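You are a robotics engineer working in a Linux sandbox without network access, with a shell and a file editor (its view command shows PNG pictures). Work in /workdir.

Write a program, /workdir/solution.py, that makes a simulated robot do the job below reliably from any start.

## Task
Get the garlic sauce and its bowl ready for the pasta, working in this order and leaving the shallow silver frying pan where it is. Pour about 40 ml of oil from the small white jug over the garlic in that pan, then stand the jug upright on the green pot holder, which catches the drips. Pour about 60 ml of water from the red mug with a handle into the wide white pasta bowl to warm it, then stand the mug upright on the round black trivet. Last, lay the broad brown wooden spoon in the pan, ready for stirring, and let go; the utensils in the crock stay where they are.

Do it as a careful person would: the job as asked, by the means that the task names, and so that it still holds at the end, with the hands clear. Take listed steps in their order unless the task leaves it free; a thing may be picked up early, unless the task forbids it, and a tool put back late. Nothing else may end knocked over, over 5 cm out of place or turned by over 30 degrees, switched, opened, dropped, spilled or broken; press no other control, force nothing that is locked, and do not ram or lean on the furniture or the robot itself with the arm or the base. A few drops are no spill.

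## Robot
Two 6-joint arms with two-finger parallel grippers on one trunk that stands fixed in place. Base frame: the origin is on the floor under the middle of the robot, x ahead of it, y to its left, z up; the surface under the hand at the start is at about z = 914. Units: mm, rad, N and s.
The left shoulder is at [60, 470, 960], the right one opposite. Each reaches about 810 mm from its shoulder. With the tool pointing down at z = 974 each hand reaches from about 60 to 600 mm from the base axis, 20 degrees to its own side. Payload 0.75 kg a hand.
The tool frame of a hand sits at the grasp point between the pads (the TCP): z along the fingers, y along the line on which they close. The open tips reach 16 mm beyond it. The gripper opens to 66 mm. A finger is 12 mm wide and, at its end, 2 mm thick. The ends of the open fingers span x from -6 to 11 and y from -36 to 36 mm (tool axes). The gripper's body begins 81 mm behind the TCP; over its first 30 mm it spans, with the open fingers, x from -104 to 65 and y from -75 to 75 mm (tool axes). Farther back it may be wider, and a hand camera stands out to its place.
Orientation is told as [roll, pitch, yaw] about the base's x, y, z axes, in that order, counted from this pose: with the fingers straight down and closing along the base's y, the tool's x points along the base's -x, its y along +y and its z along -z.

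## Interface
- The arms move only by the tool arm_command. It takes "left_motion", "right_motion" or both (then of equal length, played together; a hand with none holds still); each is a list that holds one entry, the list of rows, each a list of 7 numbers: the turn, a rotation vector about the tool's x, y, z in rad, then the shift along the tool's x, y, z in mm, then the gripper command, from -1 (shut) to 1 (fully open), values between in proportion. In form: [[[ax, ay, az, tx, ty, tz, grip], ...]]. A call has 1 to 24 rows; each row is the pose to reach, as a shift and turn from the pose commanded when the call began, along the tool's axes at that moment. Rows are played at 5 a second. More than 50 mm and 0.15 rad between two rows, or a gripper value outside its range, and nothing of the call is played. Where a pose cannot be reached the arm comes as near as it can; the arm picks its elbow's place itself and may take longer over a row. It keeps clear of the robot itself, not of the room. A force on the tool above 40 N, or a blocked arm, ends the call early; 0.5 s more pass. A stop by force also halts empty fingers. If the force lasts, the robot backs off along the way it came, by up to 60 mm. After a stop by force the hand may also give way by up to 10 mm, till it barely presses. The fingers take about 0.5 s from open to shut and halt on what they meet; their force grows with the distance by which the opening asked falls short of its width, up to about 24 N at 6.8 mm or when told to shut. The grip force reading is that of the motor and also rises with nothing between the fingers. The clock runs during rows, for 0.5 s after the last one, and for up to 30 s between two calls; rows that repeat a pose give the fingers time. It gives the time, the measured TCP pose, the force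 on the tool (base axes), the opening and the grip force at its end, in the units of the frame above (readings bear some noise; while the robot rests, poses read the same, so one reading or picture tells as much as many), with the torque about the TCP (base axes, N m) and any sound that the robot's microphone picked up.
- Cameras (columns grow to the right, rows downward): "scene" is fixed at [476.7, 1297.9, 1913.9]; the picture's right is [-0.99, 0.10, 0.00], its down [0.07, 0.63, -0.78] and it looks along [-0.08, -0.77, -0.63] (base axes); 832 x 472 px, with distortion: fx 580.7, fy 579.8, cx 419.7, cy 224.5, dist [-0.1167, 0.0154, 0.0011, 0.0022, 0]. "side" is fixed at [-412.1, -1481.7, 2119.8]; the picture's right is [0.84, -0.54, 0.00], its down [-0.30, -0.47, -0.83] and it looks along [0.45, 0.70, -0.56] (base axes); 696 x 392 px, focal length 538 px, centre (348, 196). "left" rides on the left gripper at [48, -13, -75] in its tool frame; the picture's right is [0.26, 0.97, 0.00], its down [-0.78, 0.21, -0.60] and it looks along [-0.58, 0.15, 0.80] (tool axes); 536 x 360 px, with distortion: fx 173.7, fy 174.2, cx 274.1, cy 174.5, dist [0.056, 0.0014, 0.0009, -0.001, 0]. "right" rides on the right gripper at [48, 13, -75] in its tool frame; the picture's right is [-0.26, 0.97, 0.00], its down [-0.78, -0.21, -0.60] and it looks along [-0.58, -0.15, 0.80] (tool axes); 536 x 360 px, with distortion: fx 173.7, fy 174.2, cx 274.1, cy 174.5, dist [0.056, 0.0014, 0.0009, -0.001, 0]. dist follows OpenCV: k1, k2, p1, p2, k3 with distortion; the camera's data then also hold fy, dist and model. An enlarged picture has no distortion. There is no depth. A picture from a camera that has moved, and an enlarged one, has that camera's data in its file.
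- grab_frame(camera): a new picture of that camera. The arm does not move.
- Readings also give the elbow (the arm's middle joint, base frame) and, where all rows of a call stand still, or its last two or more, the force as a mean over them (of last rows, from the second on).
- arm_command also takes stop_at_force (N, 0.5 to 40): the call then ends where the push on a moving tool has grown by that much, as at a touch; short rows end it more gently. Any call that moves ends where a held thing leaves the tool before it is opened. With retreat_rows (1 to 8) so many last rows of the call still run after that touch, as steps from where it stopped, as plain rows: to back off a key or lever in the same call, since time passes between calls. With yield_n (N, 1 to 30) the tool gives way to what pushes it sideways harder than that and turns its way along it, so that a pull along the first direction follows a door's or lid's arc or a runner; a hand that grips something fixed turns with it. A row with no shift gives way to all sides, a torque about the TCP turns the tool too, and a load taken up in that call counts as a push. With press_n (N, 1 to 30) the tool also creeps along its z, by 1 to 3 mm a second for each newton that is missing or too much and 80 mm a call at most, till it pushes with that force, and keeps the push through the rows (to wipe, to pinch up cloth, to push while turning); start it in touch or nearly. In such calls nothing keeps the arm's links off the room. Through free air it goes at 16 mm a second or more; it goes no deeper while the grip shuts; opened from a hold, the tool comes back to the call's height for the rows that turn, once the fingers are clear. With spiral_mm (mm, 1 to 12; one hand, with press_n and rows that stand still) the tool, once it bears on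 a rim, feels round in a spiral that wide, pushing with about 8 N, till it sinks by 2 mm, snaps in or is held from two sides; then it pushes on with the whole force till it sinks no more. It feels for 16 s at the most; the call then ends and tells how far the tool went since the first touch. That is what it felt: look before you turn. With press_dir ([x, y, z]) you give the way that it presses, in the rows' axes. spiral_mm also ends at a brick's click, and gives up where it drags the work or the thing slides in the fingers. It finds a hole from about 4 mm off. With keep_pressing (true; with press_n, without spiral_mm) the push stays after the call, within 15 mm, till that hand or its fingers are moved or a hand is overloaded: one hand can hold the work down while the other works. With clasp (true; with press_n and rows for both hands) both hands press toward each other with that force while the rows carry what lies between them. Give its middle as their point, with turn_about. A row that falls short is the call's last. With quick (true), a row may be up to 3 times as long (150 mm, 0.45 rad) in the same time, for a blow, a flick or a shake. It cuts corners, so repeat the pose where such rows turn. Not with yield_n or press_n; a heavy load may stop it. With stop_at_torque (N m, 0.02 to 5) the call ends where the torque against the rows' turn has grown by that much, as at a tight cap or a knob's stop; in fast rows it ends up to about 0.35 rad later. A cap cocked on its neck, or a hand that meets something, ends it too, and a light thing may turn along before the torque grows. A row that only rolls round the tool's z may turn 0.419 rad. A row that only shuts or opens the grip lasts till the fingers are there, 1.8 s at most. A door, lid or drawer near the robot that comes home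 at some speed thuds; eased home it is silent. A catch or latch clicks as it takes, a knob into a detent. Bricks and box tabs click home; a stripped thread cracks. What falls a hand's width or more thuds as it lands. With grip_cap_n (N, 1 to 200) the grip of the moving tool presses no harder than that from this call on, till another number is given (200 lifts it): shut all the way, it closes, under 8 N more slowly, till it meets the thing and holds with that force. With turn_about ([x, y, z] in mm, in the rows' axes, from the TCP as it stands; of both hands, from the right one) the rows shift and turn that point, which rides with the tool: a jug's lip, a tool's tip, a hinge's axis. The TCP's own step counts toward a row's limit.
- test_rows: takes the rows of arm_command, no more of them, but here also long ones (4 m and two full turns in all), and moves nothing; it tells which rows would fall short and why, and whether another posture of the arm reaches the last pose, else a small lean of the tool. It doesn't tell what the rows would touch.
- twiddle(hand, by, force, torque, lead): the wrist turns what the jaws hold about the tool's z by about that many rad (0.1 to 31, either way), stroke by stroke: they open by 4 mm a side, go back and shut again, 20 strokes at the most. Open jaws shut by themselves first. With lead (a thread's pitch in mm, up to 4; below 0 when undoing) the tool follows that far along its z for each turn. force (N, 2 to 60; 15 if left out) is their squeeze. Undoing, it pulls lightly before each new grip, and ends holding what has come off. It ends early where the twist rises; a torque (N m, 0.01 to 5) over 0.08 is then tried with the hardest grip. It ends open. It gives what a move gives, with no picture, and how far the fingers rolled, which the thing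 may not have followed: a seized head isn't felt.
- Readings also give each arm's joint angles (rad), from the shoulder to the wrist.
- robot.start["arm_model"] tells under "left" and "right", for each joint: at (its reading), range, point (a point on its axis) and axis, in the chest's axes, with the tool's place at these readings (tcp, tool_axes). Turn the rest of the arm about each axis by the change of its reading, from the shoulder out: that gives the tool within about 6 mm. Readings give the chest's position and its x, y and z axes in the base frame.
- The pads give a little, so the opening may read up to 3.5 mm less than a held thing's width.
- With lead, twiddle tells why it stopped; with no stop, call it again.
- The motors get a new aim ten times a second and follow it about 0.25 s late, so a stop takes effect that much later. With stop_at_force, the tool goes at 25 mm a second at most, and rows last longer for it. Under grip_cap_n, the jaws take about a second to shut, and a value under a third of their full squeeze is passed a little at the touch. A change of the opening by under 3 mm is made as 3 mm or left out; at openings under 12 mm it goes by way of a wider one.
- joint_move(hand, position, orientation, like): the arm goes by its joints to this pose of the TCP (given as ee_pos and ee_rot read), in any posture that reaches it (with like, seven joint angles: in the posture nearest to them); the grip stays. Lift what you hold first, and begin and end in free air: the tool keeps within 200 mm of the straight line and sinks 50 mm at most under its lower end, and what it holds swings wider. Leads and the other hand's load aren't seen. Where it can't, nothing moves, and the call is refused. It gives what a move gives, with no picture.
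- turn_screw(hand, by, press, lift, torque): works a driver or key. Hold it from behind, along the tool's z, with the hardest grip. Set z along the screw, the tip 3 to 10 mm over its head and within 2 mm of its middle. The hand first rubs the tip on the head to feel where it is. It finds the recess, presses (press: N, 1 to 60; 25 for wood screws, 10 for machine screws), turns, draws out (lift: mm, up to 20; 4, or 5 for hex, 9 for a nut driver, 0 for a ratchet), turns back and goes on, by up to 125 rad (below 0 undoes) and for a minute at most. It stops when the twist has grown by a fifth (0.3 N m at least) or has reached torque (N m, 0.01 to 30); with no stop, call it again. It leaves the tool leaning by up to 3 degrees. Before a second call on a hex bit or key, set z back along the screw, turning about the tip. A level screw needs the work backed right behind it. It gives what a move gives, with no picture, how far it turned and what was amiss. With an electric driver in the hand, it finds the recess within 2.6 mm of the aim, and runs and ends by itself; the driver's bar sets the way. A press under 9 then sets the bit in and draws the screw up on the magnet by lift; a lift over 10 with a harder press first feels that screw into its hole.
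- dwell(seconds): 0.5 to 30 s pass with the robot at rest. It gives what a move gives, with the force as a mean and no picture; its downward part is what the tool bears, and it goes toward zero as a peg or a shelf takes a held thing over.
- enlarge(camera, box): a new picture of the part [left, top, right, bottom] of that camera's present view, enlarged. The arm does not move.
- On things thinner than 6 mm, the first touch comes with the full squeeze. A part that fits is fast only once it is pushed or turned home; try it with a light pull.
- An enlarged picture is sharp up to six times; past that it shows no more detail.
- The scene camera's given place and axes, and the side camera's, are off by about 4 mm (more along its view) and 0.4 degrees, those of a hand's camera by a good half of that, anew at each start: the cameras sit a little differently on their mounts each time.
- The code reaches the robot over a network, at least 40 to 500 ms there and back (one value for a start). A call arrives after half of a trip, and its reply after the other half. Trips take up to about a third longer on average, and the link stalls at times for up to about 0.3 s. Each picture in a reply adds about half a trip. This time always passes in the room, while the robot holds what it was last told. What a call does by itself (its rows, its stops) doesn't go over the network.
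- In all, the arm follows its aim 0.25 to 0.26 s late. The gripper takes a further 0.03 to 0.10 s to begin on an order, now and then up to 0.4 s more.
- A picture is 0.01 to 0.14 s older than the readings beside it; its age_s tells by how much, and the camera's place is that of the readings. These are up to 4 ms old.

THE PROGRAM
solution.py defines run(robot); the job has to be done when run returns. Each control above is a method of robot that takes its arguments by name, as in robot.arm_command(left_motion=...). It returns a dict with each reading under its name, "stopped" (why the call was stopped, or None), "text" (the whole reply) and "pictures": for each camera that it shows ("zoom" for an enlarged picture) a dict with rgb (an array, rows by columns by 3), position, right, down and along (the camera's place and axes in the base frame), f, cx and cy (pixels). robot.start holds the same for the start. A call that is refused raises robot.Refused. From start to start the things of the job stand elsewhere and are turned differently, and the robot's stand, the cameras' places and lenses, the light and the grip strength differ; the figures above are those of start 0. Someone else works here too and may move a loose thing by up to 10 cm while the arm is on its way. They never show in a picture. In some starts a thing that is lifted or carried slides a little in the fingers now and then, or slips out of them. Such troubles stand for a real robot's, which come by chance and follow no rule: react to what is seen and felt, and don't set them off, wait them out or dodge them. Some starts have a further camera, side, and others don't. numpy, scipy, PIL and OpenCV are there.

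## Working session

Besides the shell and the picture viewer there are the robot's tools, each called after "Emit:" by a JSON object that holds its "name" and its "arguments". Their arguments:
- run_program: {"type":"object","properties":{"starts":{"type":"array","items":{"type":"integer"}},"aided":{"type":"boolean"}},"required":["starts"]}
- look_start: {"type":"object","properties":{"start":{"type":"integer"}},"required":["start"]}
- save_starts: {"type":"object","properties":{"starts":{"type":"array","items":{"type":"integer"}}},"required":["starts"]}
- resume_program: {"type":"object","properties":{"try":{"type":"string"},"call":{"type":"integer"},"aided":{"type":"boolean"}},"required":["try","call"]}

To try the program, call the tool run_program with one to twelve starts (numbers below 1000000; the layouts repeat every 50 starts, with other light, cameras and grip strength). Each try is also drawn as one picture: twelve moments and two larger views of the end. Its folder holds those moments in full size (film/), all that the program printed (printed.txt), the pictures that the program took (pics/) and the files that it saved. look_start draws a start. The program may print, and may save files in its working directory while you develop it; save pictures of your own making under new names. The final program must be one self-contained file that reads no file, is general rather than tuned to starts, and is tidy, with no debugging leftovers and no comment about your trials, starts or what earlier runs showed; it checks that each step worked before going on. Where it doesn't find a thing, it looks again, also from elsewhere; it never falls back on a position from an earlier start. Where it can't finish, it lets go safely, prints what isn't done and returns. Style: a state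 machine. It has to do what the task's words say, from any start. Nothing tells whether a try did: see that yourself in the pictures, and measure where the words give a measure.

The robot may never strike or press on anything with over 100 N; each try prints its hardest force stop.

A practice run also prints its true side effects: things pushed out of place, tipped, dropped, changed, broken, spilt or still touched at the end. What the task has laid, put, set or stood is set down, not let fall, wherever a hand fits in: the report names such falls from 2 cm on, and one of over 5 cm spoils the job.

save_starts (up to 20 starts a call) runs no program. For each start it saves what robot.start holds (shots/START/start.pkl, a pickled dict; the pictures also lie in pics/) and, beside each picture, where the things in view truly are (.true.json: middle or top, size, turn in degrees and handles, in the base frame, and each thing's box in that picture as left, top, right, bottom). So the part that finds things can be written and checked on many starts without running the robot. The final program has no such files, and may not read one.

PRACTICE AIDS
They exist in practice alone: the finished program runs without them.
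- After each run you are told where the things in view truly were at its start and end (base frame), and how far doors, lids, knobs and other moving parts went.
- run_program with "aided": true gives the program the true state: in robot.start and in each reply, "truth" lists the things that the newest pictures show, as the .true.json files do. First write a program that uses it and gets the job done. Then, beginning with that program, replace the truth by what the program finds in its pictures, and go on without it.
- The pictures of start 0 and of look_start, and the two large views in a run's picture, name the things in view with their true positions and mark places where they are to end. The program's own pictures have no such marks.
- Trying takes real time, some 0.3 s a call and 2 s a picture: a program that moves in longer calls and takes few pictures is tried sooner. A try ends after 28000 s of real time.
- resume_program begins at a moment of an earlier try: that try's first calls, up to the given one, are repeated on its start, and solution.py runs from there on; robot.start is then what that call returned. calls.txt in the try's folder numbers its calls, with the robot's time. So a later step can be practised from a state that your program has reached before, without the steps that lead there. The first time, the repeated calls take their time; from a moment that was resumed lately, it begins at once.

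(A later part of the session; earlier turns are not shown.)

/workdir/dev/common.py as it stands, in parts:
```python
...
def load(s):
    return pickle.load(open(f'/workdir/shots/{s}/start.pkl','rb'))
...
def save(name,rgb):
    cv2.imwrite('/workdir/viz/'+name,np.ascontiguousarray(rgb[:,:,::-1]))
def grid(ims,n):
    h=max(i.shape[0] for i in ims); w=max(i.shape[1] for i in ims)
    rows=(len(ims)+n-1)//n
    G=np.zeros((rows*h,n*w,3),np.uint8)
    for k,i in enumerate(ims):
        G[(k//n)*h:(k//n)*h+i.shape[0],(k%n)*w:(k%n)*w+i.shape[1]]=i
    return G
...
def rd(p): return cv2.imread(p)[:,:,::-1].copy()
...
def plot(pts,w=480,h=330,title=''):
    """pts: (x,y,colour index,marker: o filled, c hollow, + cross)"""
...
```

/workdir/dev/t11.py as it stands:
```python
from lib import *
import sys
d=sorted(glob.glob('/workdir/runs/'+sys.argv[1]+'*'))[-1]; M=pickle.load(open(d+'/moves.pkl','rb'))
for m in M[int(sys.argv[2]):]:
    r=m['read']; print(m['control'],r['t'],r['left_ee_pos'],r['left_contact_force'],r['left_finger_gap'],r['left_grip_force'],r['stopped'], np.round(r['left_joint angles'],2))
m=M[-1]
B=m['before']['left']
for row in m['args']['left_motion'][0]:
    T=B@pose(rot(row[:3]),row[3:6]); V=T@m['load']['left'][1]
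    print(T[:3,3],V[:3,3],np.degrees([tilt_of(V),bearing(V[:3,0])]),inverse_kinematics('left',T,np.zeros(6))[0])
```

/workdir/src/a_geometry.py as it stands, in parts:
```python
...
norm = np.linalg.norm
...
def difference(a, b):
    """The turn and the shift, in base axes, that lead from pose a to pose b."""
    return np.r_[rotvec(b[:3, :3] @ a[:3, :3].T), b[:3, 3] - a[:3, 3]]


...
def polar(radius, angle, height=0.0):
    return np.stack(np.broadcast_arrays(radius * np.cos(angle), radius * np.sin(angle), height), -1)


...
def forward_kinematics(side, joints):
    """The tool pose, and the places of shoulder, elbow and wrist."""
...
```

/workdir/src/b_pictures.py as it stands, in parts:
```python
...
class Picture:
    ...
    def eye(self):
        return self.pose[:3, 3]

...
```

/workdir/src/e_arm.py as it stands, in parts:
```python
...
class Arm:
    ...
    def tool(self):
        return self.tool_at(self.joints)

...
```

Emit:
{"name": "run_program", "arguments": {"starts": [22,15,1,3,12], "aided": true}}

```text
start 22: the program ran to its end; ended at 67 s after 39 calls; force stops 0; side effects: milk jug is still touched; picture: runs/021_start22/film.png
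truly, at the start (base frame, mm): milk jug middle [346.0, 202.0, 964.0], turned -96.0 degrees; frying pan middle [429.0, -142.0, 978.0], turned -118.0 degrees; pot holder middle [410.0, 380.0, 920.0], turned -90.0 degrees; mug middle [593.0, 205.0, 961.0], turned 10.0 degrees; pasta bowl middle [421.0, 635.0, 936.0], turned -14.0 degrees; trivet middle [610.0, 380.0, 923.0], turned -90.0 degrees; wooden spoon middle [588.0, -444.0, 943.0], turned -90.0 degrees; burner grate middle [472.0, -488.0, 922.0], turned -90.0 degrees; front right burner knob middle [303.0, -469.0, 838.0], turned to 0.0 degrees (shut 0.0, open 165.0); back right burner knob middle [303.0, -569.0, 838.0], turned to 0.0 degrees (shut 0.0, open 165.0); oven knob middle [303.0, -267.0, 838.0], turned to 0.0 degrees (shut 0.0, open 265.0); stock pot lid middle [699.0, -488.0, 1094.0], turned 0.0 degrees; back left burner knob middle [303.0, 35.0, 838.0], turned to 0.0 degrees (shut 0.0, open 165.0); stock pot middle [699.0, -488.0, 1003.0], turned 0.0 degrees; burner grate middle [472.0, -50.0, 922.0], turned -90.0 degrees
truly, at the end (base frame, mm): milk jug middle [413.0, 98.0, 1049.0], turned -12.0 degrees; frying pan middle [429.0, -142.0, 978.0], turned -118.0 degrees; pot holder middle [410.0, 380.0, 920.0], turned -90.0 degrees; mug middle [593.0, 205.0, 961.0], turned 10.0 degrees; pasta bowl middle [421.0, 635.0, 936.0], turned -14.0 degrees; trivet middle [610.0, 380.0, 923.0], turned -90.0 degrees; wooden spoon middle [588.0, -444.0, 943.0], turned -90.0 degrees; burner grate middle [472.0, -50.0, 922.0], turned -90.0 degrees; back left burner knob middle [303.0, 35.0, 838.0], turned to 0.0 degrees (shut 0.0, open 165.0); front left burner knob middle [303.0, -65.0, 838.0], turned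 to 0.0 degrees (shut 0.0, open 165.0); cast iron griddle middle [699.0, 2.0, 1027.0], turned 120.0 degrees; garlic dish middle [720.0, 200.0, 937.0], turned -90.0 degrees; saucepan middle [684.0, -125.0, 993.0], turned -115.0 degrees; burner grate middle [696.0, -50.0, 922.0], turned 90.0 degrees; back right burner knob middle [303.0, -569.0, 838.0], turned to 0.0 degrees (shut 0.0, open 165.0); pepper mill middle [820.0, 200.0, 1004.0], turned -90.0 degrees
truly, parts that move: front right burner knob turns from 0 (shut) to 165 (open) degrees: 0 at the start, 0 to 0 on the way, 0 at the end; back right burner knob turns from 0 (shut) to 165 (open) degrees: 0 at the start, 0 to 0 on the way, 0 at the end; oven knob turns from 0 (shut) to 265 (open) degrees: 0 at the start, 0 to 0 on the way, 0 at the end; back left burner knob turns from 0 (shut) to 165 (open) degrees: 0 at the start, 0 to 0 on the way, 0 at the end; front left burner knob turns from 0 (shut) to 165 (open) degrees: 0 at the start, 0 to 0 on the way, 0 at the end; top drawer slides from 0 (shut) to 575 (open) mm: 0 at the start, 0 to 0 on the way, 0 at the end
Traceback (most recent call last):
  File "solution.py", line 1289, in run
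    try: run2(robot)
         ~~~~^^^^^^^
  File "solution.py", line 1306, in run2
    a.follow(tilted(v,pour,tl)@G); up0=(a.tool@inv(G))[2,:3]
    ~~~~~~~~^^^^^^^^^^^^^^^^^^^^^
  File "solution.py", line 782, in follow
    raise Trouble(f"the way is out of the {self.side} arm's reach")
<run_path>.Trouble: the way is out of the left arm's reach

start 15: the program ran to its end; ended at 73 s after 39 calls; force stops 1, the hardest at 40 N; side effects: milk jug tipped; milk jug is still touched; picture: runs/021_start15/film.png
truly, at the start (base frame, mm): milk jug middle [379.0, 173.0, 964.0], turned -173.0 degrees; frying pan middle [429.0, -192.0, 978.0], turned -118.0 degrees; pot holder middle [410.0, 330.0, 920.0], turned -90.0 degrees; mug middle [522.0, 154.0, 961.0], turned 165.0 degrees; pasta bowl middle [419.0, 638.0, 936.0], turned 168.0 degrees; trivet middle [610.0, 330.0, 923.0], turned -90.0 degrees; wooden spoon middle [588.0, -494.0, 943.0], turned -90.0 degrees; burner grate middle [472.0, -538.0, 922.0], turned -90.0 degrees; front right burner knob middle [303.0, -519.0, 838.0], turned to 0.0 degrees (shut 0.0, open 165.0); back right burner knob middle [303.0, -619.0, 838.0], turned to 0.0 degrees (shut 0.0, open 165.0); oven knob middle [303.0, -317.0, 838.0], turned to 0.0 degrees (shut 0.0, open 265.0); stock pot lid middle [699.0, -538.0, 1094.0], turned 0.0 degrees; back left burner knob middle [303.0, -15.0, 838.0], turned to 0.0 degrees (shut 0.0, open 165.0); burner grate middle [472.0, -100.0, 922.0], turned -90.0 degrees; stock pot middle [699.0, -538.0, 1003.0], turned 0.0 degrees
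truly, at the end (base frame, mm): milk jug middle [520.0, -80.0, 1043.0], turned -13.0 degrees; frying pan middle [429.0, -192.0, 978.0], turned -118.0 degrees; pot holder middle [410.0, 330.0, 920.0], turned -90.0 degrees; mug middle [522.0, 154.0, 961.0], turned 165.0 degrees; pasta bowl middle [419.0, 638.0, 936.0], turned 168.0 degrees; trivet middle [610.0, 330.0, 923.0], turned -90.0 degrees; wooden spoon middle [588.0, -494.0, 943.0], turned -90.0 degrees; burner grate middle [472.0, -100.0, 922.0], turned -90.0 degrees; cast iron griddle middle [699.0, -48.0, 1027.0], turned 120.0 degrees; saucepan middle [684.0, -175.0, 993.0], turned -115.0 degrees; burner grate middle [696.0, -100.0, 922.0], turned 90.0 degrees; back left burner knob middle [303.0, -15.0, 838.0], turned to 0.0 degrees (shut 0.0, open 165.0); front left burner knob middle [303.0, -115.0, 838.0], turned to 0.0 degrees (shut 0.0, open 165.0); garlic dish middle [720.0, 150.0, 937.0], turned -90.0 degrees; pepper mill middle [820.0, 150.0, 1004.0], turned -90.0 degrees; spoon rest middle [711.0, -348.0, 930.0], turned -1.0 degrees
truly, parts that move: front right burner knob turns from 0 (shut) to 165 (open) degrees: 0 at the start, 0 to 0 on the way, 0 at the end; back right burner knob turns from 0 (shut) to 165 (open) degrees: 0 at the start, 0 to 0 on the way, 0 at the end; oven knob turns from 0 (shut) to 265 (open) degrees: 0 at the start, 0 to 0 on the way, 0 at the end; back left burner knob turns from 0 (shut) to 165 (open) degrees: 0 at the start, 0 to 0 on the way, 0 at the end; front left burner knob turns from 0 (shut) to 165 (open) degrees: 0 at the start, 0 to 0 on the way, 0 at the end; top drawer slides from 0 (shut) to 575 (open) mm: 0 at the start, 0 to 0 on the way, 0 at the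 end
Traceback (most recent call last):
  File "solution.py", line 1306, in run2
    a.follow(tilted(v,pour,tl)@G); up0=(a.tool@inv(G))[2,:3]
    ~~~~~~~~^^^^^^^^^^^^^^^^^^^^^
  File "solution.py", line 787, in follow
    self.play(forward_kinematics(self.side, np.array(aims))[0])
    ~~~~~~~~~^^^^^^^^^^^^^^^^^^^^^^^^^^^^^^^^^^^^^^^^^^^^^^^^^^
  File "solution.py", line 767, in play
    raise Trouble(f"the {self.side} arm {stopped}")
<run_path>.Trouble: the left arm stopped in row 13 (left hand): the force on the tool passed its limit at 40 N (the readings are from after the stop); the commanded pose is now the measured one

start 1: the program ran to its end; ended at 290 s after 161 calls; force stops 0; side effects: none; picture: runs/021_start1/film.png
truly, at the start (base frame, mm): milk jug middle [332.0, 148.0, 964.0], turned -6.0 degrees; frying pan middle [379.0, -192.0, 978.0], turned -118.0 degrees; pot holder middle [360.0, 330.0, 920.0], turned -90.0 degrees; mug middle [479.0, 153.0, 961.0], turned 156.0 degrees; pasta bowl middle [360.0, 678.0, 936.0], turned -31.0 degrees; trivet middle [560.0, 330.0, 923.0], turned -90.0 degrees; wooden spoon middle [538.0, -494.0, 943.0], turned -90.0 degrees; burner grate middle [422.0, -538.0, 922.0], turned -90.0 degrees; front right burner knob middle [253.0, -519.0, 838.0], turned to 0.0 degrees (shut 0.0, open 165.0); back right burner knob middle [253.0, -619.0, 838.0], turned to 0.0 degrees (shut 0.0, open 165.0); oven knob middle [253.0, -317.0, 838.0], turned to 0.0 degrees (shut 0.0, open 265.0); stock pot lid middle [649.0, -538.0, 1094.0], turned 0.0 degrees; stock pot middle [649.0, -538.0, 1003.0], turned 0.0 degrees; back left burner knob middle [253.0, -15.0, 838.0], turned to 0.0 degrees (shut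 0.0, open 165.0); burner grate middle [646.0, -538.0, 922.0], turned 90.0 degrees; spoon rest middle [661.0, -348.0, 930.0], turned -1.0 degrees
truly, at the end (base frame, mm): milk jug middle [363.0, 325.0, 975.0], turned -30.0 degrees; frying pan middle [379.0, -192.0, 978.0], turned -118.0 degrees; pot holder middle [361.0, 329.0, 920.0], turned -90.0 degrees; mug middle [537.0, 337.0, 979.0], turned 179.0 degrees; pasta bowl middle [360.0, 678.0, 936.0], turned -31.0 degrees; trivet middle [560.0, 330.0, 923.0], turned -90.0 degrees; wooden spoon middle [538.0, -494.0, 943.0], turned -90.0 degrees; burner grate middle [422.0, -538.0, 922.0], turned -90.0 degrees
truly, parts that move: front right burner knob turns from 0 (shut) to 165 (open) degrees: 0 at the start, 0 to 0 on the way, 0 at the end; back right burner knob turns from 0 (shut) to 165 (open) degrees: 0 at the start, 0 to 0 on the way, 0 at the end; oven knob turns from 0 (shut) to 265 (open) degrees: 0 at the start, 0 to 0 on the way, 0 at the end; back left burner knob turns from 0 (shut) to 165 (open) degrees: 0 at the start, 0 to 0 on the way, 0 at the end; front left burner knob turns from 0 (shut) to 165 (open) degrees: 0 at the start, 0 to 0 on the way, 0 at the end; top drawer slides from 0 (shut) to 575 (open) mm: 0 at the start, 0 to 0 on the way, 0 at the end; second drawer slides from 0 (shut) to 575 (open) mm: 0 at the start, 0 to 0 on the way, 0 at the end

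start 3: the program ran to its end; ended at 66 s after 39 calls; force stops 0; side effects: milk jug is still touched; picture: runs/021_start3/film.png
truly, at the start (base frame, mm): milk jug middle [357.0, 157.0, 964.0], turned -165.0 degrees; frying pan middle [429.0, -192.0, 978.0], turned -118.0 degrees; pot holder middle [410.0, 330.0, 920.0], turned -90.0 degrees; mug middle [535.0, 180.0, 961.0], turned -178.0 degrees; pasta bowl middle [408.0, 608.0, 936.0], turned -95.0 degrees; trivet middle [610.0, 330.0, 923.0], turned -90.0 degrees; wooden spoon middle [588.0, -494.0, 943.0], turned -90.0 degrees; burner grate middle [472.0, -538.0, 922.0], turned -90.0 degrees; front right burner knob middle [303.0, -519.0, 838.0], turned to 0.0 degrees (shut 0.0, open 165.0); back right burner knob middle [303.0, -619.0, 838.0], turned to 0.0 degrees (shut 0.0, open 165.0); oven knob middle [303.0, -317.0, 838.0], turned to 0.0 degrees (shut 0.0, open 265.0); stock pot lid middle [699.0, -538.0, 1094.0], turned 0.0 degrees; back left burner knob middle [303.0, -15.0, 838.0], turned to 0.0 degrees (shut 0.0, open 165.0); stock pot middle [699.0, -538.0, 1003.0], turned 0.0 degrees
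truly, at the end (base frame, mm): milk jug middle [373.0, 90.0, 1047.0], turned -26.0 degrees; frying pan middle [429.0, -192.0, 978.0], turned -118.0 degrees; pot holder middle [410.0, 330.0, 920.0], turned -90.0 degrees; mug middle [535.0, 180.0, 961.0], turned -178.0 degrees; pasta bowl middle [408.0, 608.0, 936.0], turned -95.0 degrees; trivet middle [610.0, 330.0, 923.0], turned -90.0 degrees; wooden spoon middle [588.0, -494.0, 943.0], turned -90.0 degrees; burner grate middle [472.0, -100.0, 922.0], turned -90.0 degrees; front left burner knob middle [303.0, -115.0, 838.0], turned to 0.0 degrees (shut 0.0, open 165.0); garlic dish middle [720.0, 150.0, 937.0], turned -90.0 degrees; cast iron griddle middle [699.0, -48.0, 1027.0], turned 120.0 degrees; burner grate middle [696.0, -100.0, 922.0], turned 90.0 degrees; saucepan middle [684.0, -175.0, 993.0], turned -115.0 degrees; salt shaker middle [770.0, 275.0, 958.0], turned -90.0 degrees
truly, parts that move: front right burner knob turns from 0 (shut) to 165 (open) degrees: 0 at the start, 0 to 0 on the way, 0 at the end; back right burner knob turns from 0 (shut) to 165 (open) degrees: 0 at the start, 0 to 0 on the way, 0 at the end; oven knob turns from 0 (shut) to 265 (open) degrees: 0 at the start, 0 to 0 on the way, 0 at the end; back left burner knob turns from 0 (shut) to 165 (open) degrees: 0 at the start, 0 to 0 on the way, 0 at the end; front left burner knob turns from 0 (shut) to 165 (open) degrees: 0 at the start, 0 to 0 on the way, 0 at the end
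Traceback (most recent call last):
  File "solution.py", line 1289, in run
    try: run2(robot)
         ~~~~^^^^^^^
  File "solution.py", line 1306, in run2
    a.follow(tilted(v,pour,tl)@G); up0=(a.tool@inv(G))[2,:3]
    ~~~~~~~~^^^^^^^^^^^^^^^^^^^^^
  File "solution.py", line 782, in follow
    raise Trouble(f"the way is out of the {self.side} arm's reach")
<run_path>.Trouble: the way is out of the left arm's reach

start 12: the program ran to its end; ended at 77 s after 38 calls; force stops 1, the hardest at 40 N; side effects: milk jug tipped; milk jug is still touched; picture: runs/021_start12/film.png
truly, at the start (base frame, mm): milk jug middle [403.0, 198.0, 964.0], turned 164.0 degrees; frying pan middle [479.0, -142.0, 978.0], turned -118.0 degrees; pot holder middle [460.0, 380.0, 920.0], turned -90.0 degrees; mug middle [589.0, 209.0, 961.0], turned 100.0 degrees; pasta bowl middle [498.0, 722.0, 936.0], turned 5.0 degrees; trivet middle [660.0, 380.0, 923.0], turned -90.0 degrees; wooden spoon middle [638.0, -444.0, 943.0], turned -90.0 degrees; burner grate middle [522.0, -488.0, 922.0], turned -90.0 degrees; front right burner knob middle [353.0, -469.0, 838.0], turned to 0.0 degrees (shut 0.0, open 165.0); back right burner knob middle [353.0, -569.0, 838.0], turned to 0.0 degrees (shut 0.0, open 165.0); oven knob middle [353.0, -267.0, 838.0], turned to 0.0 degrees (shut 0.0, open 265.0); back left burner knob middle [353.0, 35.0, 838.0], turned to 0.0 degrees (shut 0.0, open 165.0)
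truly, at the end (base frame, mm): milk jug middle [487.0, -86.0, 1039.0], turned -99.0 degrees; frying pan middle [479.0, -142.0, 978.0], turned -118.0 degrees; pot holder middle [460.0, 380.0, 920.0], turned -90.0 degrees; mug middle [589.0, 209.0, 961.0], turned 100.0 degrees; pasta bowl middle [498.0, 722.0, 936.0], turned 5.0 degrees; trivet middle [660.0, 380.0, 923.0], turned -90.0 degrees; wooden spoon middle [638.0, -444.0, 943.0], turned -90.0 degrees; burner grate middle [522.0, -50.0, 922.0], turned -90.0 degrees; front left burner knob middle [353.0, -65.0, 838.0], turned to 0.0 degrees (shut 0.0, open 165.0); back left burner knob middle [353.0, 35.0, 838.0], turned to 0.0 degrees (shut 0.0, open 165.0); saucepan middle [734.0, -125.0, 993.0], turned -115.0 degrees; cast iron griddle middle [749.0, 2.0, 1027.0], turned 120.0 degrees; oven knob middle [353.0, -267.0, 838.0], turned to 0.0 degrees (shut 0.0, open 265.0); burner grate middle [746.0, -50.0, 922.0], turned 90.0 degrees; spoon rest middle [761.0, -298.0, 930.0], turned -1.0 degrees; garlic dish middle [770.0, 200.0, 937.0], turned -90.0 degrees
truly, parts that move: front right burner knob turns from 0 (shut) to 165 (open) degrees: 0 at the start, 0 to 0 on the way, 0 at the end; back right burner knob turns from 0 (shut) to 165 (open) degrees: 0 at the start, 0 to 0 on the way, 0 at the end; oven knob turns from 0 (shut) to 265 (open) degrees: 0 at the start, 0 to 0 on the way, 0 at the end; back left burner knob turns from 0 (shut) to 165 (open) degrees: 0 at the start, 0 to 0 on the way, 0 at the end; front left burner knob turns from 0 (shut) to 165 (open) degrees: 0 at the start, 0 to 0 on the way, 0 at the end; top drawer slides from 0 (shut) to 575 (open) mm: 0 at the start, 0 to 0 on the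 way, 0 at the end
Traceback (most recent call last):
  File "solution.py", line 1306, in run2
    a.follow(tilted(v,pour,tl)@G); up0=(a.tool@inv(G))[2,:3]
    ~~~~~~~~^^^^^^^^^^^^^^^^^^^^^
  File "solution.py", line 787, in follow
    self.play(forward_kinematics(self.side, np.array(aims))[0])
    ~~~~~~~~~^^^^^^^^^^^^^^^^^^^^^^^^^^^^^^^^^^^^^^^^^^^^^^^^^^
  File "solution.py", line 767, in play
    raise Trouble(f"the {self.side} arm {stopped}")
<run_path>.Trouble: the left arm stopped in row 13 (left hand): the force on the tool passed its limit at 40 N (the readings are from after the stop); the commanded pose is now the measured one
```

```bash
cd /workdir && export OMP_NUM_THREADS=1; sed -n '9,200p' runs/021_start1/notes.txt | cut -c1-150; for s in 15 12 22 3; do echo $s; grep -v -e found -e examine -e look -e miss runs/021_start$s/notes.txt | cut -c1-150; done
```

```text
  9 jug 5.625 az 50.927 lean 0.15 head 156.0 20 [-75.76 117.73   0.  ] 
 11 look jug support 0.51 shift [ 0.73  0.02  0.09  2.62 -1.43 -0.22] #11
 13 look jug support 0.43 shift [ 0.1  -0.07 -0.22  0.3  -0.32 -0.68] #12
 13 miss [-0.22 -0.14 -0.43 -0.12 -1.82  0.36] 
 14 look jug support 0.42 shift [-0.09 -0.02  0.08 -0.29  0.17 -0.29] #13
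 14 miss [-0.27 -0.31 -0.21  0.5  -0.15  0.13] 
 15 gap 4.2 
 16 in hand support 0.27 [-0.72  1.79  0.82] tip [29.87 48.25 69.02] tilt 2.3 gap 4.2 #14
 17 in hand support 0.32 [-0.93  1.38  0.99] tip [30.03 48.41 70.24] tilt 1.7 gap 4.2 #15
 19 in hand support 0.30 [-1.81  1.63 -0.2 ] tip [30.62 49.4  71.84] tilt 2.1 gap 4.2 #16
 19 gauge #17
 21 in hand support 0.29 [-0.6   0.72  1.33] tip [30.23 49.11 72.31] tilt 53.7 gap 4.2 #18
 21 TILT 55 [54.31 54.44 53.72] [-2.09 -1.07 -5.05] 
 23 in hand support 0.32 [-1.26  0.38  1.29] tip [30.8  49.13 72.11] tilt 1.5 gap 4.2 #19
 23 gauge #20
 25 in hand support 0.30 [ 0.06 -0.76  0.43] tip [30.14 50.54 72.59] tilt 60.9 gap 4.2 #21
 25 TILT 61 [60.11 60.17 60.93] [-2.97 -1.21 -4.95] 
 27 in hand support 0.35 [-0.21 -0.32  0.45] tip [30.62 49.75 72.29] tilt 0.3 gap 4.3 #22
 27 gauge #23
 29 in hand support 0.32 [-0.21 -1.52 -0.05] tip [30.19 50.92 72.21] tilt 68.0 gap 4.3 #25
 29 TILT 67 [66.51 66.48 68.01] [-1.45  0.46 -2.5 ] 
 31 in hand support 0.34 [1.25 2.33 1.13] tip [30.6  49.57 70.91] tilt 2.7 gap 4.2 #26
 31 gauge #27
 34 in hand support 0.36 [-0.24  0.05 -0.93] tip [30.66 50.73 72.98] tilt 71.9 gap 4.2 #28
 34 TILT 73 [72.03 71.99 71.94] [-0.63 -0.22 -9.09] 
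 36 in hand support 0.37 [ 0.75  0.39 -0.36] tip [30.35 49.97 71.71] tilt 1.2 gap 4.2 #29
 36 gauge #30
 39 in hand support 0.37 [-0.41 -0.64 -0.11] tip [30.48 50.13 73.17] tilt 77.7 gap 4.2 #31
 39 TILT 78 [77.15 77.02 77.67] [-0.97  0.07 -8.81] 
 41 in hand support 0.39 [ 0.18 -0.18 -0.5 ] tip [30.43 49.58 71.96] tilt 0.3 gap 4.2 #32
 41 gauge #33
 43 in hand support 0.48 [0.37 0.61 0.79] tip [30.2  49.1  72.65] tilt 0.8 gap 4.2 #34
 45 lower -7 [0.61 0.86 6.42] [0.2, -0.7, 5.1] 
 46 lower -4 [0.33 1.08 3.73] [0.0, -0.3, 4.6] 
 47 lower -1 [0.25 0.3  1.44] [0.3, 1.1, 4.3] 
 48 lower 2 [ 0.56 -0.59 -2.55] [-2.3, 1.7, 2.2] 
 49 lower 5 [ 0.86 -1.08 -2.73] [0.0, -0.3, 8.5] 
 50 lower 8 [ 1.58 -0.84 -3.1 ] [4.4, -1.5, 15.9] 
 53 look jug support 0.50 shift [ 0.14 -0.24 -0.64 -1.35  0.75 -1.26] #35
 53 mug 1.3 az -66.852 lean 0.15 head -72.0 20 [-0. -0.  0.] 
 54 look mug support 0.47 shift [-0.18  0.26  0.06  8.06  0.34  2.46] #36
 56 look mug support 0.49 shift [ 0.07  0.24  0.13 -0.32  0.61 -1.75] #37
 56 miss [ 0.14  0.08  0.17  0.67  0.41 -2.68] 
 58 look mug support 0.39 shift [ 0.11  0.3   0.02 -0.44  0.13  0.56] #38
 58 miss [-0.    0.03 -0.08 -0.27  0.56  1.72] 
 59 gap 3.5 
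 60 in hand support 0.45 [-4.38 -2.01  4.02] tip [ 37.8  -71.67  77.73] tilt 5.4 gap 3.7 #39
 63 in hand support 0.41 [ 2.32  1.27 -0.02] tip [ 38.82 -70.45  78.38] tilt 2.5 gap 3.5 #40
 65 in hand support 0.41 [ 0.12  0.13 -0.1 ] tip [ 39.18 -70.95  78.74] tilt 0.1 gap 3.5 #41
 65 gauge #42
 67 in hand support 0.45 [ 0.62  0.31 -0.41] tip [ 38.58 -70.49  78.42] tilt 53.4 gap 3.5 #43
 67 TILT 55 [53.96 54.08 53.39] [-0.49 -4.27 -6.22] 
 69 in hand support 0.42 [0.22 0.02 0.09] tip [ 39.27 -71.06  78.68] tilt 0.3 gap 3.5 #44
 69 gauge #45
 71 in hand support 0.46 [ 0.37  0.3  -0.53] tip [ 38.65 -70.41  78.71] tilt 59.8 gap 3.5 #46
 71 TILT 61 [59.77 60.29 59.83] [-0.63 -3.2  -4.09] 
 73 in hand support 0.42 [ 0.12 -0.11  0.07] tip [ 39.2  -71.66  78.74] tilt 0.2 gap 3.5 #47
 73 gauge #48
 75 in hand support 0.46 [ 0.43  0.28 -0.57] tip [ 38.46 -71.04  78.55] tilt 65.5 gap 3.5 #50
 75 TILT 67 [65.92 66.05 65.54] [-0.37 -2.49 -5.5 ] 
 77 in hand support 0.44 [-0.43 -0.22  0.23] tip [ 38.87 -71.83  83.98] tilt 0.6 gap 3.5 #51
 77 gauge #52
 80 in hand support 0.46 [ 0.86  0.65 -0.76] tip [ 38.55 -70.59  84.35] tilt 71.1 gap 3.5 #53
 80 TILT 73 [71.92 72.16 71.11] [-0.23 -3.12 -5.75] 
 82 in hand support 0.44 [ 0.6  0.4 -0.1] tip [ 39.52 -71.74  85.02] tilt 0.6 gap 3.5 #54
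 82 gauge #55
 85 in hand support 0.45 [ 0.36  0.03 -0.5 ] tip [ 38.22 -71.21  84.37] tilt 76.8 gap 3.5 #56
 85 TILT 78 [77.03 77.16 76.82] [-0.67 -2.03 -6.12] 
 87 in hand support 0.44 [ 0.07 -0.27  0.28] tip [ 39.13 -71.81  84.98] tilt 0.4 gap 3.5 #57
 87 gauge #58
 89 in hand support 0.49 [ 0.25 -0.27 -0.01] tip [ 39.49 -72.33  85.45] tilt 0.5 gap 3.5 #59
 91 lower -7 [-0.55 -0.41  5.77] [25.7, -5.8, 3.3] 
 92 lower -4 [-0.25  0.7   4.56] [6.1, -2.0, 0.2] 
 93 lower -1 [-0.14  0.59  1.07] [3.2, 0.6, 3.1] 
 94 lower 2 [0.16 0.6  0.67] [-2.7, 1.3, 6.0] 
 95 lower 5 [ 1.16  1.   -0.31] [11.3, -1.9, 18.4] 
 98 look mug support 0.49 shift [-0.34 -0.13 -0.43 -0.75 -0.9   1.31] #60
15
  9 jug 6.71 az 65.927 lean 0.15 head 156.0 50 [-123.78  169.64    0.  ] 
 15 gap 4.5 
 16 in hand support 0.17 [-0.48  1.03 -1.37] tip [29.62 63.89 72.76] tilt 1.5 gap 4.5 #14
 19 in hand support 0.21 [-0.42  1.02 -0.16] tip [28.48 65.08 72.81] tilt 1.3 gap 4.5 #15
 20 in hand support 0.13 [-1.3   1.27 -0.78] tip [26.9  67.96 71.75] tilt 1.3 gap 4.5 #16
 20 gauge #17
12
  9 jug 6.813 az -50.927 lean 0.15 head 96.0 20 [-140.21  156.33    0.  ] 
 15 gap 4.5 
 16 in hand support 0.04 [-0.71 -0.41  1.15] tip [ 29.13 -45.75  71.91] tilt 0.9 gap 4.5 #14
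 18 in hand support 0.05 [-0.62  0.47 -0.06] tip [ 29.67 -46.13  70.45] tilt 0.8 gap 4.5 #15
 19 in hand support 0.08 [-1.02  0.27  0.  ] tip [ 27.76 -47.44  70.72] tilt 0.6 gap 4.5 #16
 19 gauge #17
22
  9 jug 5.666 az 66.149 lean 0.0 head 168.0 20 [-87.86 109.     0.  ] 
 16 gap 4.6 
 17 in hand support 0.35 [-0.94  0.54 -0.57] tip [26.8  70.86 71.97] tilt 1.2 gap 4.6 #14
 19 in hand support 0.38 [-1.85  0.06  1.39] tip [27.89 68.56 72.78] tilt 1.5 gap 4.6 #15
 21 in hand support 0.33 [-1.6  -0.25  0.65] tip [28.12 68.5  73.42] tilt 1.7 gap 4.6 #16
 21 gauge #17
3
  9 jug 6.915 az 80.927 lean 0.15 head 156.0 50 [-122.99  170.21    0.  ] 
 16 gap 4.6 
 17 in hand support 0.39 [-3.57  0.73 -1.63] tip [29.59 76.5  73.75] tilt 3.4 gap 4.6 #14
 19 in hand support 0.34 [-0.54 -0.69 -0.3 ] tip [28.   79.31 74.77] tilt 0.8 gap 4.6 #15
 21 in hand support 0.35 [-0.19  0.25 -0.01] tip [28.12 79.71 74.96] tilt 0.4 gap 4.6 #16
 21 gauge #17
```

```bash
cd /workdir && export OMP_NUM_THREADS=1; python3 dev/t11.py 021_start15 -2;  python3 dev/t11.py 021_start12 -2; cat > dev/t12.py <<'E'
from lib import *
save('a.png',grid([rd(f'/workdir/runs/021_start{s}/film.png')[600:] for s in (15,12)],1))
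E
python3 dev/t12.py
```

```text
arm_command 68.9 [381.1, 120.4, 1080.4] [15.8, -17.5, 5.7] 4.5 32.0 None [ 0.86  0.26  0.    1.17 -0.08  1.5   0.2 ]
arm_command 73.0 [497.1, -51.3, 1062.3] [-13.8, 21.3, -9.9] 4.5 31.8 stopped in row 13 (left hand): the force on the tool passed its limit at 40 N (the readings are from after the stop); the commanded pose is now the measured one [ 1.    0.7   0.    0.79 -0.62  0.88  0.55]
[ 393.18   99.82 1090.83] [ 384.45   74.53 1009.51] [  7.57 -24.5 ] [ 0.89  0.28  1.13 -0.14  1.43  0.24]
[ 406.05   82.52 1093.69] [ 402.46   54.84 1012.76] [ 11.54 -24.49] [ 0.91  0.32  1.07 -0.18  1.38  0.26]
[ 418.67   65.33 1096.12] [ 420.18   35.28 1015.97] [ 15.52 -24.47] [ 0.92  0.36  1.02 -0.22  1.33  0.28]
[ 431.02   48.24 1098.1 ] [ 437.57   15.86 1019.12] [ 19.5  -24.45] [ 0.94  0.41  0.97 -0.26  1.28  0.3 ]
[ 443.11   31.26 1099.61] [ 454.6    -3.42 1022.19] [ 23.49 -24.44] [ 0.95  0.45  0.92 -0.3   1.23  0.32]
[ 454.93   14.4  1100.66] [ 471.26  -22.53 1025.16] [ 27.47 -24.42] [ 0.96  0.5   0.87 -0.34  1.18  0.34]
[ 466.5    -2.36 1101.23] [ 487.52  -41.46 1028.03] [ 31.46 -24.4 ] [ 0.97  0.55  0.81 -0.39  1.13  0.37]
[ 477.81  -19.   1101.34] [ 503.37  -60.2  1030.78] [ 35.44 -24.39] [ 0.98  0.61  0.75 -0.44  1.08  0.4 ]
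[ 488.87  -35.51 1100.97] [ 518.79  -78.73 1033.4 ] [ 39.42 -24.36] [ 0.99  0.67  0.68 -0.49  1.04  0.42]
[ 499.7   -51.86 1100.15] [ 533.8   -96.99 1035.89] [ 43.41 -24.34] [ 1.    0.74  0.58 -0.54  1.    0.44]
[ 493.    -44.08 1128.15] [ 531.47  -92.81 1069.2 ] [ 48.59 -23.06] [ 1.01  0.62  0.75 -0.62  0.89  0.54]
[ 492.36  -44.09 1127.12] [ 531.9   -93.37 1069.35] [ 49.79 -23.03] [ 1.01  0.61  0.8  -0.66  0.85  0.57]
[ 491.69  -44.1  1126.05] [ 532.28  -93.91 1069.47] [ 50.98 -22.99] [ 1.01  0.59  0.84 -0.7   0.82  0.61]
[ 491.    -44.11 1124.91] [ 532.6   -94.44 1069.55] [ 52.16 -22.96] [ 1.01  0.58  0.88 -0.74  0.78  0.65]
[ 490.28  -44.11 1123.71] [ 532.88  -94.94 1069.58] [ 53.34 -22.92] [ 1.02  0.57  0.92 -0.78  0.75  0.7 ]
[ 489.54  -44.1  1122.45] [ 533.1   -95.43 1069.56] [ 54.51 -22.88] [ 1.02  0.55  0.95 -0.82  0.73  0.74]
[ 488.78  -44.08 1121.13] [ 533.27  -95.89 1069.5 ] [ 55.67 -22.84] [ 1.02  0.54  0.99 -0.87  0.7   0.79]
[ 488.    -44.05 1119.73] [ 533.4   -96.33 1069.37] [ 56.83 -22.79] [ 1.03  0.54  1.02 -0.92  0.68  0.84]
[ 487.21  -44.01 1118.27] [ 533.48  -96.73 1069.19] [ 57.98 -22.74] [ 1.03  0.53  1.05 -0.98  0.66  0.89]
[ 486.38  -43.83 1118.74] [ 533.53  -96.98 1070.97] [ 59.13 -22.68] [ 1.03  0.52  1.07 -1.03  0.64  0.94]
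arm_command 72.1 [322.7, 83.2, 1073.8] [16.1, -21.3, 8.2] 4.5 33.4 None [ 0.99  0.28  0.    1.16 -0.03  1.55 -0.02]
arm_command 76.6 [464.6, -68.7, 1056.1] [-21.1, 22.4, -13.6] 4.5 33.3 stopped in row 13 (left hand): the force on the tool passed its limit at 40 N (the readings are from after the stop); the commanded pose is now the measured one [ 0.81  0.73  0.    0.69  0.48  1.01 -0.25]
[ 339.81   67.28 1084.26] [ 361.84   79.93 1002.93] [  4.42 -86.55] [ 0.96  0.3   1.11  0.    1.49 -0.04]
[ 353.7    50.83 1086.83] [ 376.32   57.77 1004.99] [  8.41 -86.63] [ 0.94  0.34  1.05  0.04  1.45 -0.06]
[ 367.54   34.65 1089.  ] [ 390.75   35.86 1007.03] [ 12.41 -86.72] [ 0.92  0.38  0.99  0.08  1.4  -0.07]
[ 381.32   18.75 1090.73] [ 405.11   14.23 1009.05] [ 16.42 -86.83] [ 0.91  0.43  0.94  0.13  1.36 -0.09]
[ 395.05    3.14 1092.04] [ 419.41   -7.08 1011.04] [ 20.43 -86.96] [ 0.89  0.47  0.88  0.17  1.31 -0.1 ]
[ 408.71  -12.18 1092.9 ] [ 433.62  -28.04 1012.99] [ 24.45 -87.11] [ 0.88  0.52  0.82  0.22  1.27 -0.12]
[ 422.3   -27.2  1093.32] [ 447.76  -48.62 1014.89] [ 28.46 -87.29] [ 0.86  0.57  0.76  0.27  1.22 -0.14]
[ 435.81  -41.91 1093.29] [ 461.79  -68.77 1016.72] [ 32.48 -87.5 ] [ 0.85  0.63  0.69  0.32  1.18 -0.16]
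[ 449.24  -56.3  1092.8 ] [ 475.71  -88.46 1018.48] [ 36.5  -87.74] [ 0.83  0.69  0.61  0.37  1.14 -0.18]
[ 462.54  -70.33 1091.84] [ 489.5  -107.62 1020.14] [ 40.51 -88.02] [ 0.82  0.77  0.51  0.42  1.11 -0.19]
[ 456.48  -63.11 1120.58] [ 485.55 -106.59 1053.32] [ 45.73 -89.8 ] [ 0.81  0.64  0.69  0.49  0.99 -0.26]
[ 456.46  -62.79 1119.92] [ 485.6  -107.77 1053.69] [ 47. -90.] [ 0.81  0.62  0.74  0.52  0.95 -0.29]
[ 456.42  -62.43 1119.21] [ 485.64 -108.9  1054.05] [ 48.26 -90.2 ] [ 0.81  0.6   0.79  0.56  0.91 -0.33]
[ 456.37  -62.05 1118.48] [ 485.67 -109.97 1054.41] [ 49.53 -90.42] [ 0.8   0.58  0.83  0.59  0.87 -0.36]
[ 456.32  -61.63 1117.7 ] [ 485.68 -111.   1054.78] [ 50.8  -90.65] [ 0.8   0.57  0.87  0.63  0.84 -0.39]
[ 456.26  -61.18 1116.89] [ 485.68 -111.97 1055.14] [ 52.08 -90.9 ] [ 0.79  0.56  0.91  0.67  0.81 -0.43]
[ 456.19  -60.71 1116.06] [ 485.67 -112.9  1055.51] [ 53.35 -91.16] [ 0.79  0.55  0.94  0.71  0.78 -0.47]
[ 456.11  -60.21 1115.19] [ 485.65 -113.77 1055.88] [ 54.63 -91.44] [ 0.79  0.54  0.98  0.76  0.75 -0.52]
[ 456.03  -59.68 1114.29] [ 485.62 -114.59 1056.25] [ 55.92 -91.74] [ 0.78  0.53  1.01  0.81  0.73 -0.56]
[ 455.95  -59.12 1113.36] [ 485.59 -115.36 1056.63] [ 57.2  -92.07] [ 0.78  0.52  1.04  0.86  0.7  -0.61]
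```

View /workdir/viz/a.png

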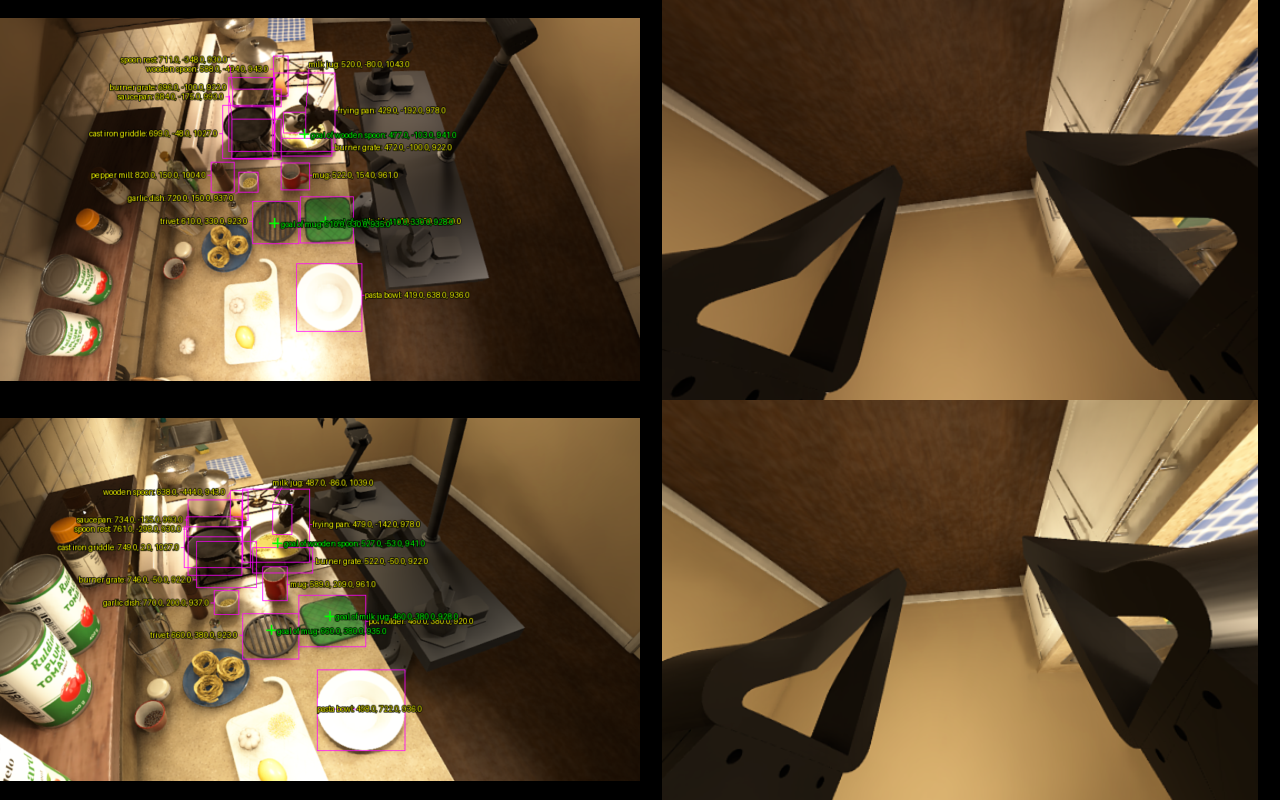

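```bash
cd /workdir && export OMP_NUM_THREADS=1; cat > dev/t15.py <<'E'
from lib import *
def jac(side,q):
    T=forward_kinematics(side,q)[0]
    return np.array([difference(T,forward_kinematics(side,q+1e-5*e)[0])/1e-5 for e in np.eye(6)]).T*[[1],[1],[1],[.001],[.001],[.001]]
if __name__=='__main__':
  P=[[],[],[],[]]
  for k,d in enumerate(sorted(glob.glob('/workdir/runs/01[3-7]*')+glob.glob('/workdir/runs/02*'))):
    if not os.path.exists(d+'/moves.pkl'): continue
    M=pickle.load(open(d+'/moves.pkl','rb'))
    for m in M:
        r=m['read']; q=np.delete(r['left_joint angles'],2); F=np.array(r['left_contact_force']); T=np.array(r['left_torque'])
        tau=jac('left',q).T@np.r_[T,F]
        tool,(s,e,w)=forward_kinematics('left',q); out=polar(1,-q[0])
        lever=(0.3*e+0.5*w+0.2*tool[:3,3]-s)@out; l3=(0.7*w+0.3*tool[:3,3]-e)@out
        held=0<r['left_finger_gap']<12; mk='o' if held else '+'
        P[0].append((lever,tau[1],k,mk)); P[1].append((l3,tau[2],k,mk)); P[2].append((q[4],tau[4],k,mk)); P[3].append((q[2],norm(F),k,mk))
  save('a.png',grid([plot(p,640,420,t) for p,t in zip(P,('shoulder','elbow','wrist','|F| v elbow'))],2))
E
python3 dev/t15.py
```

```text
(no output)
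```

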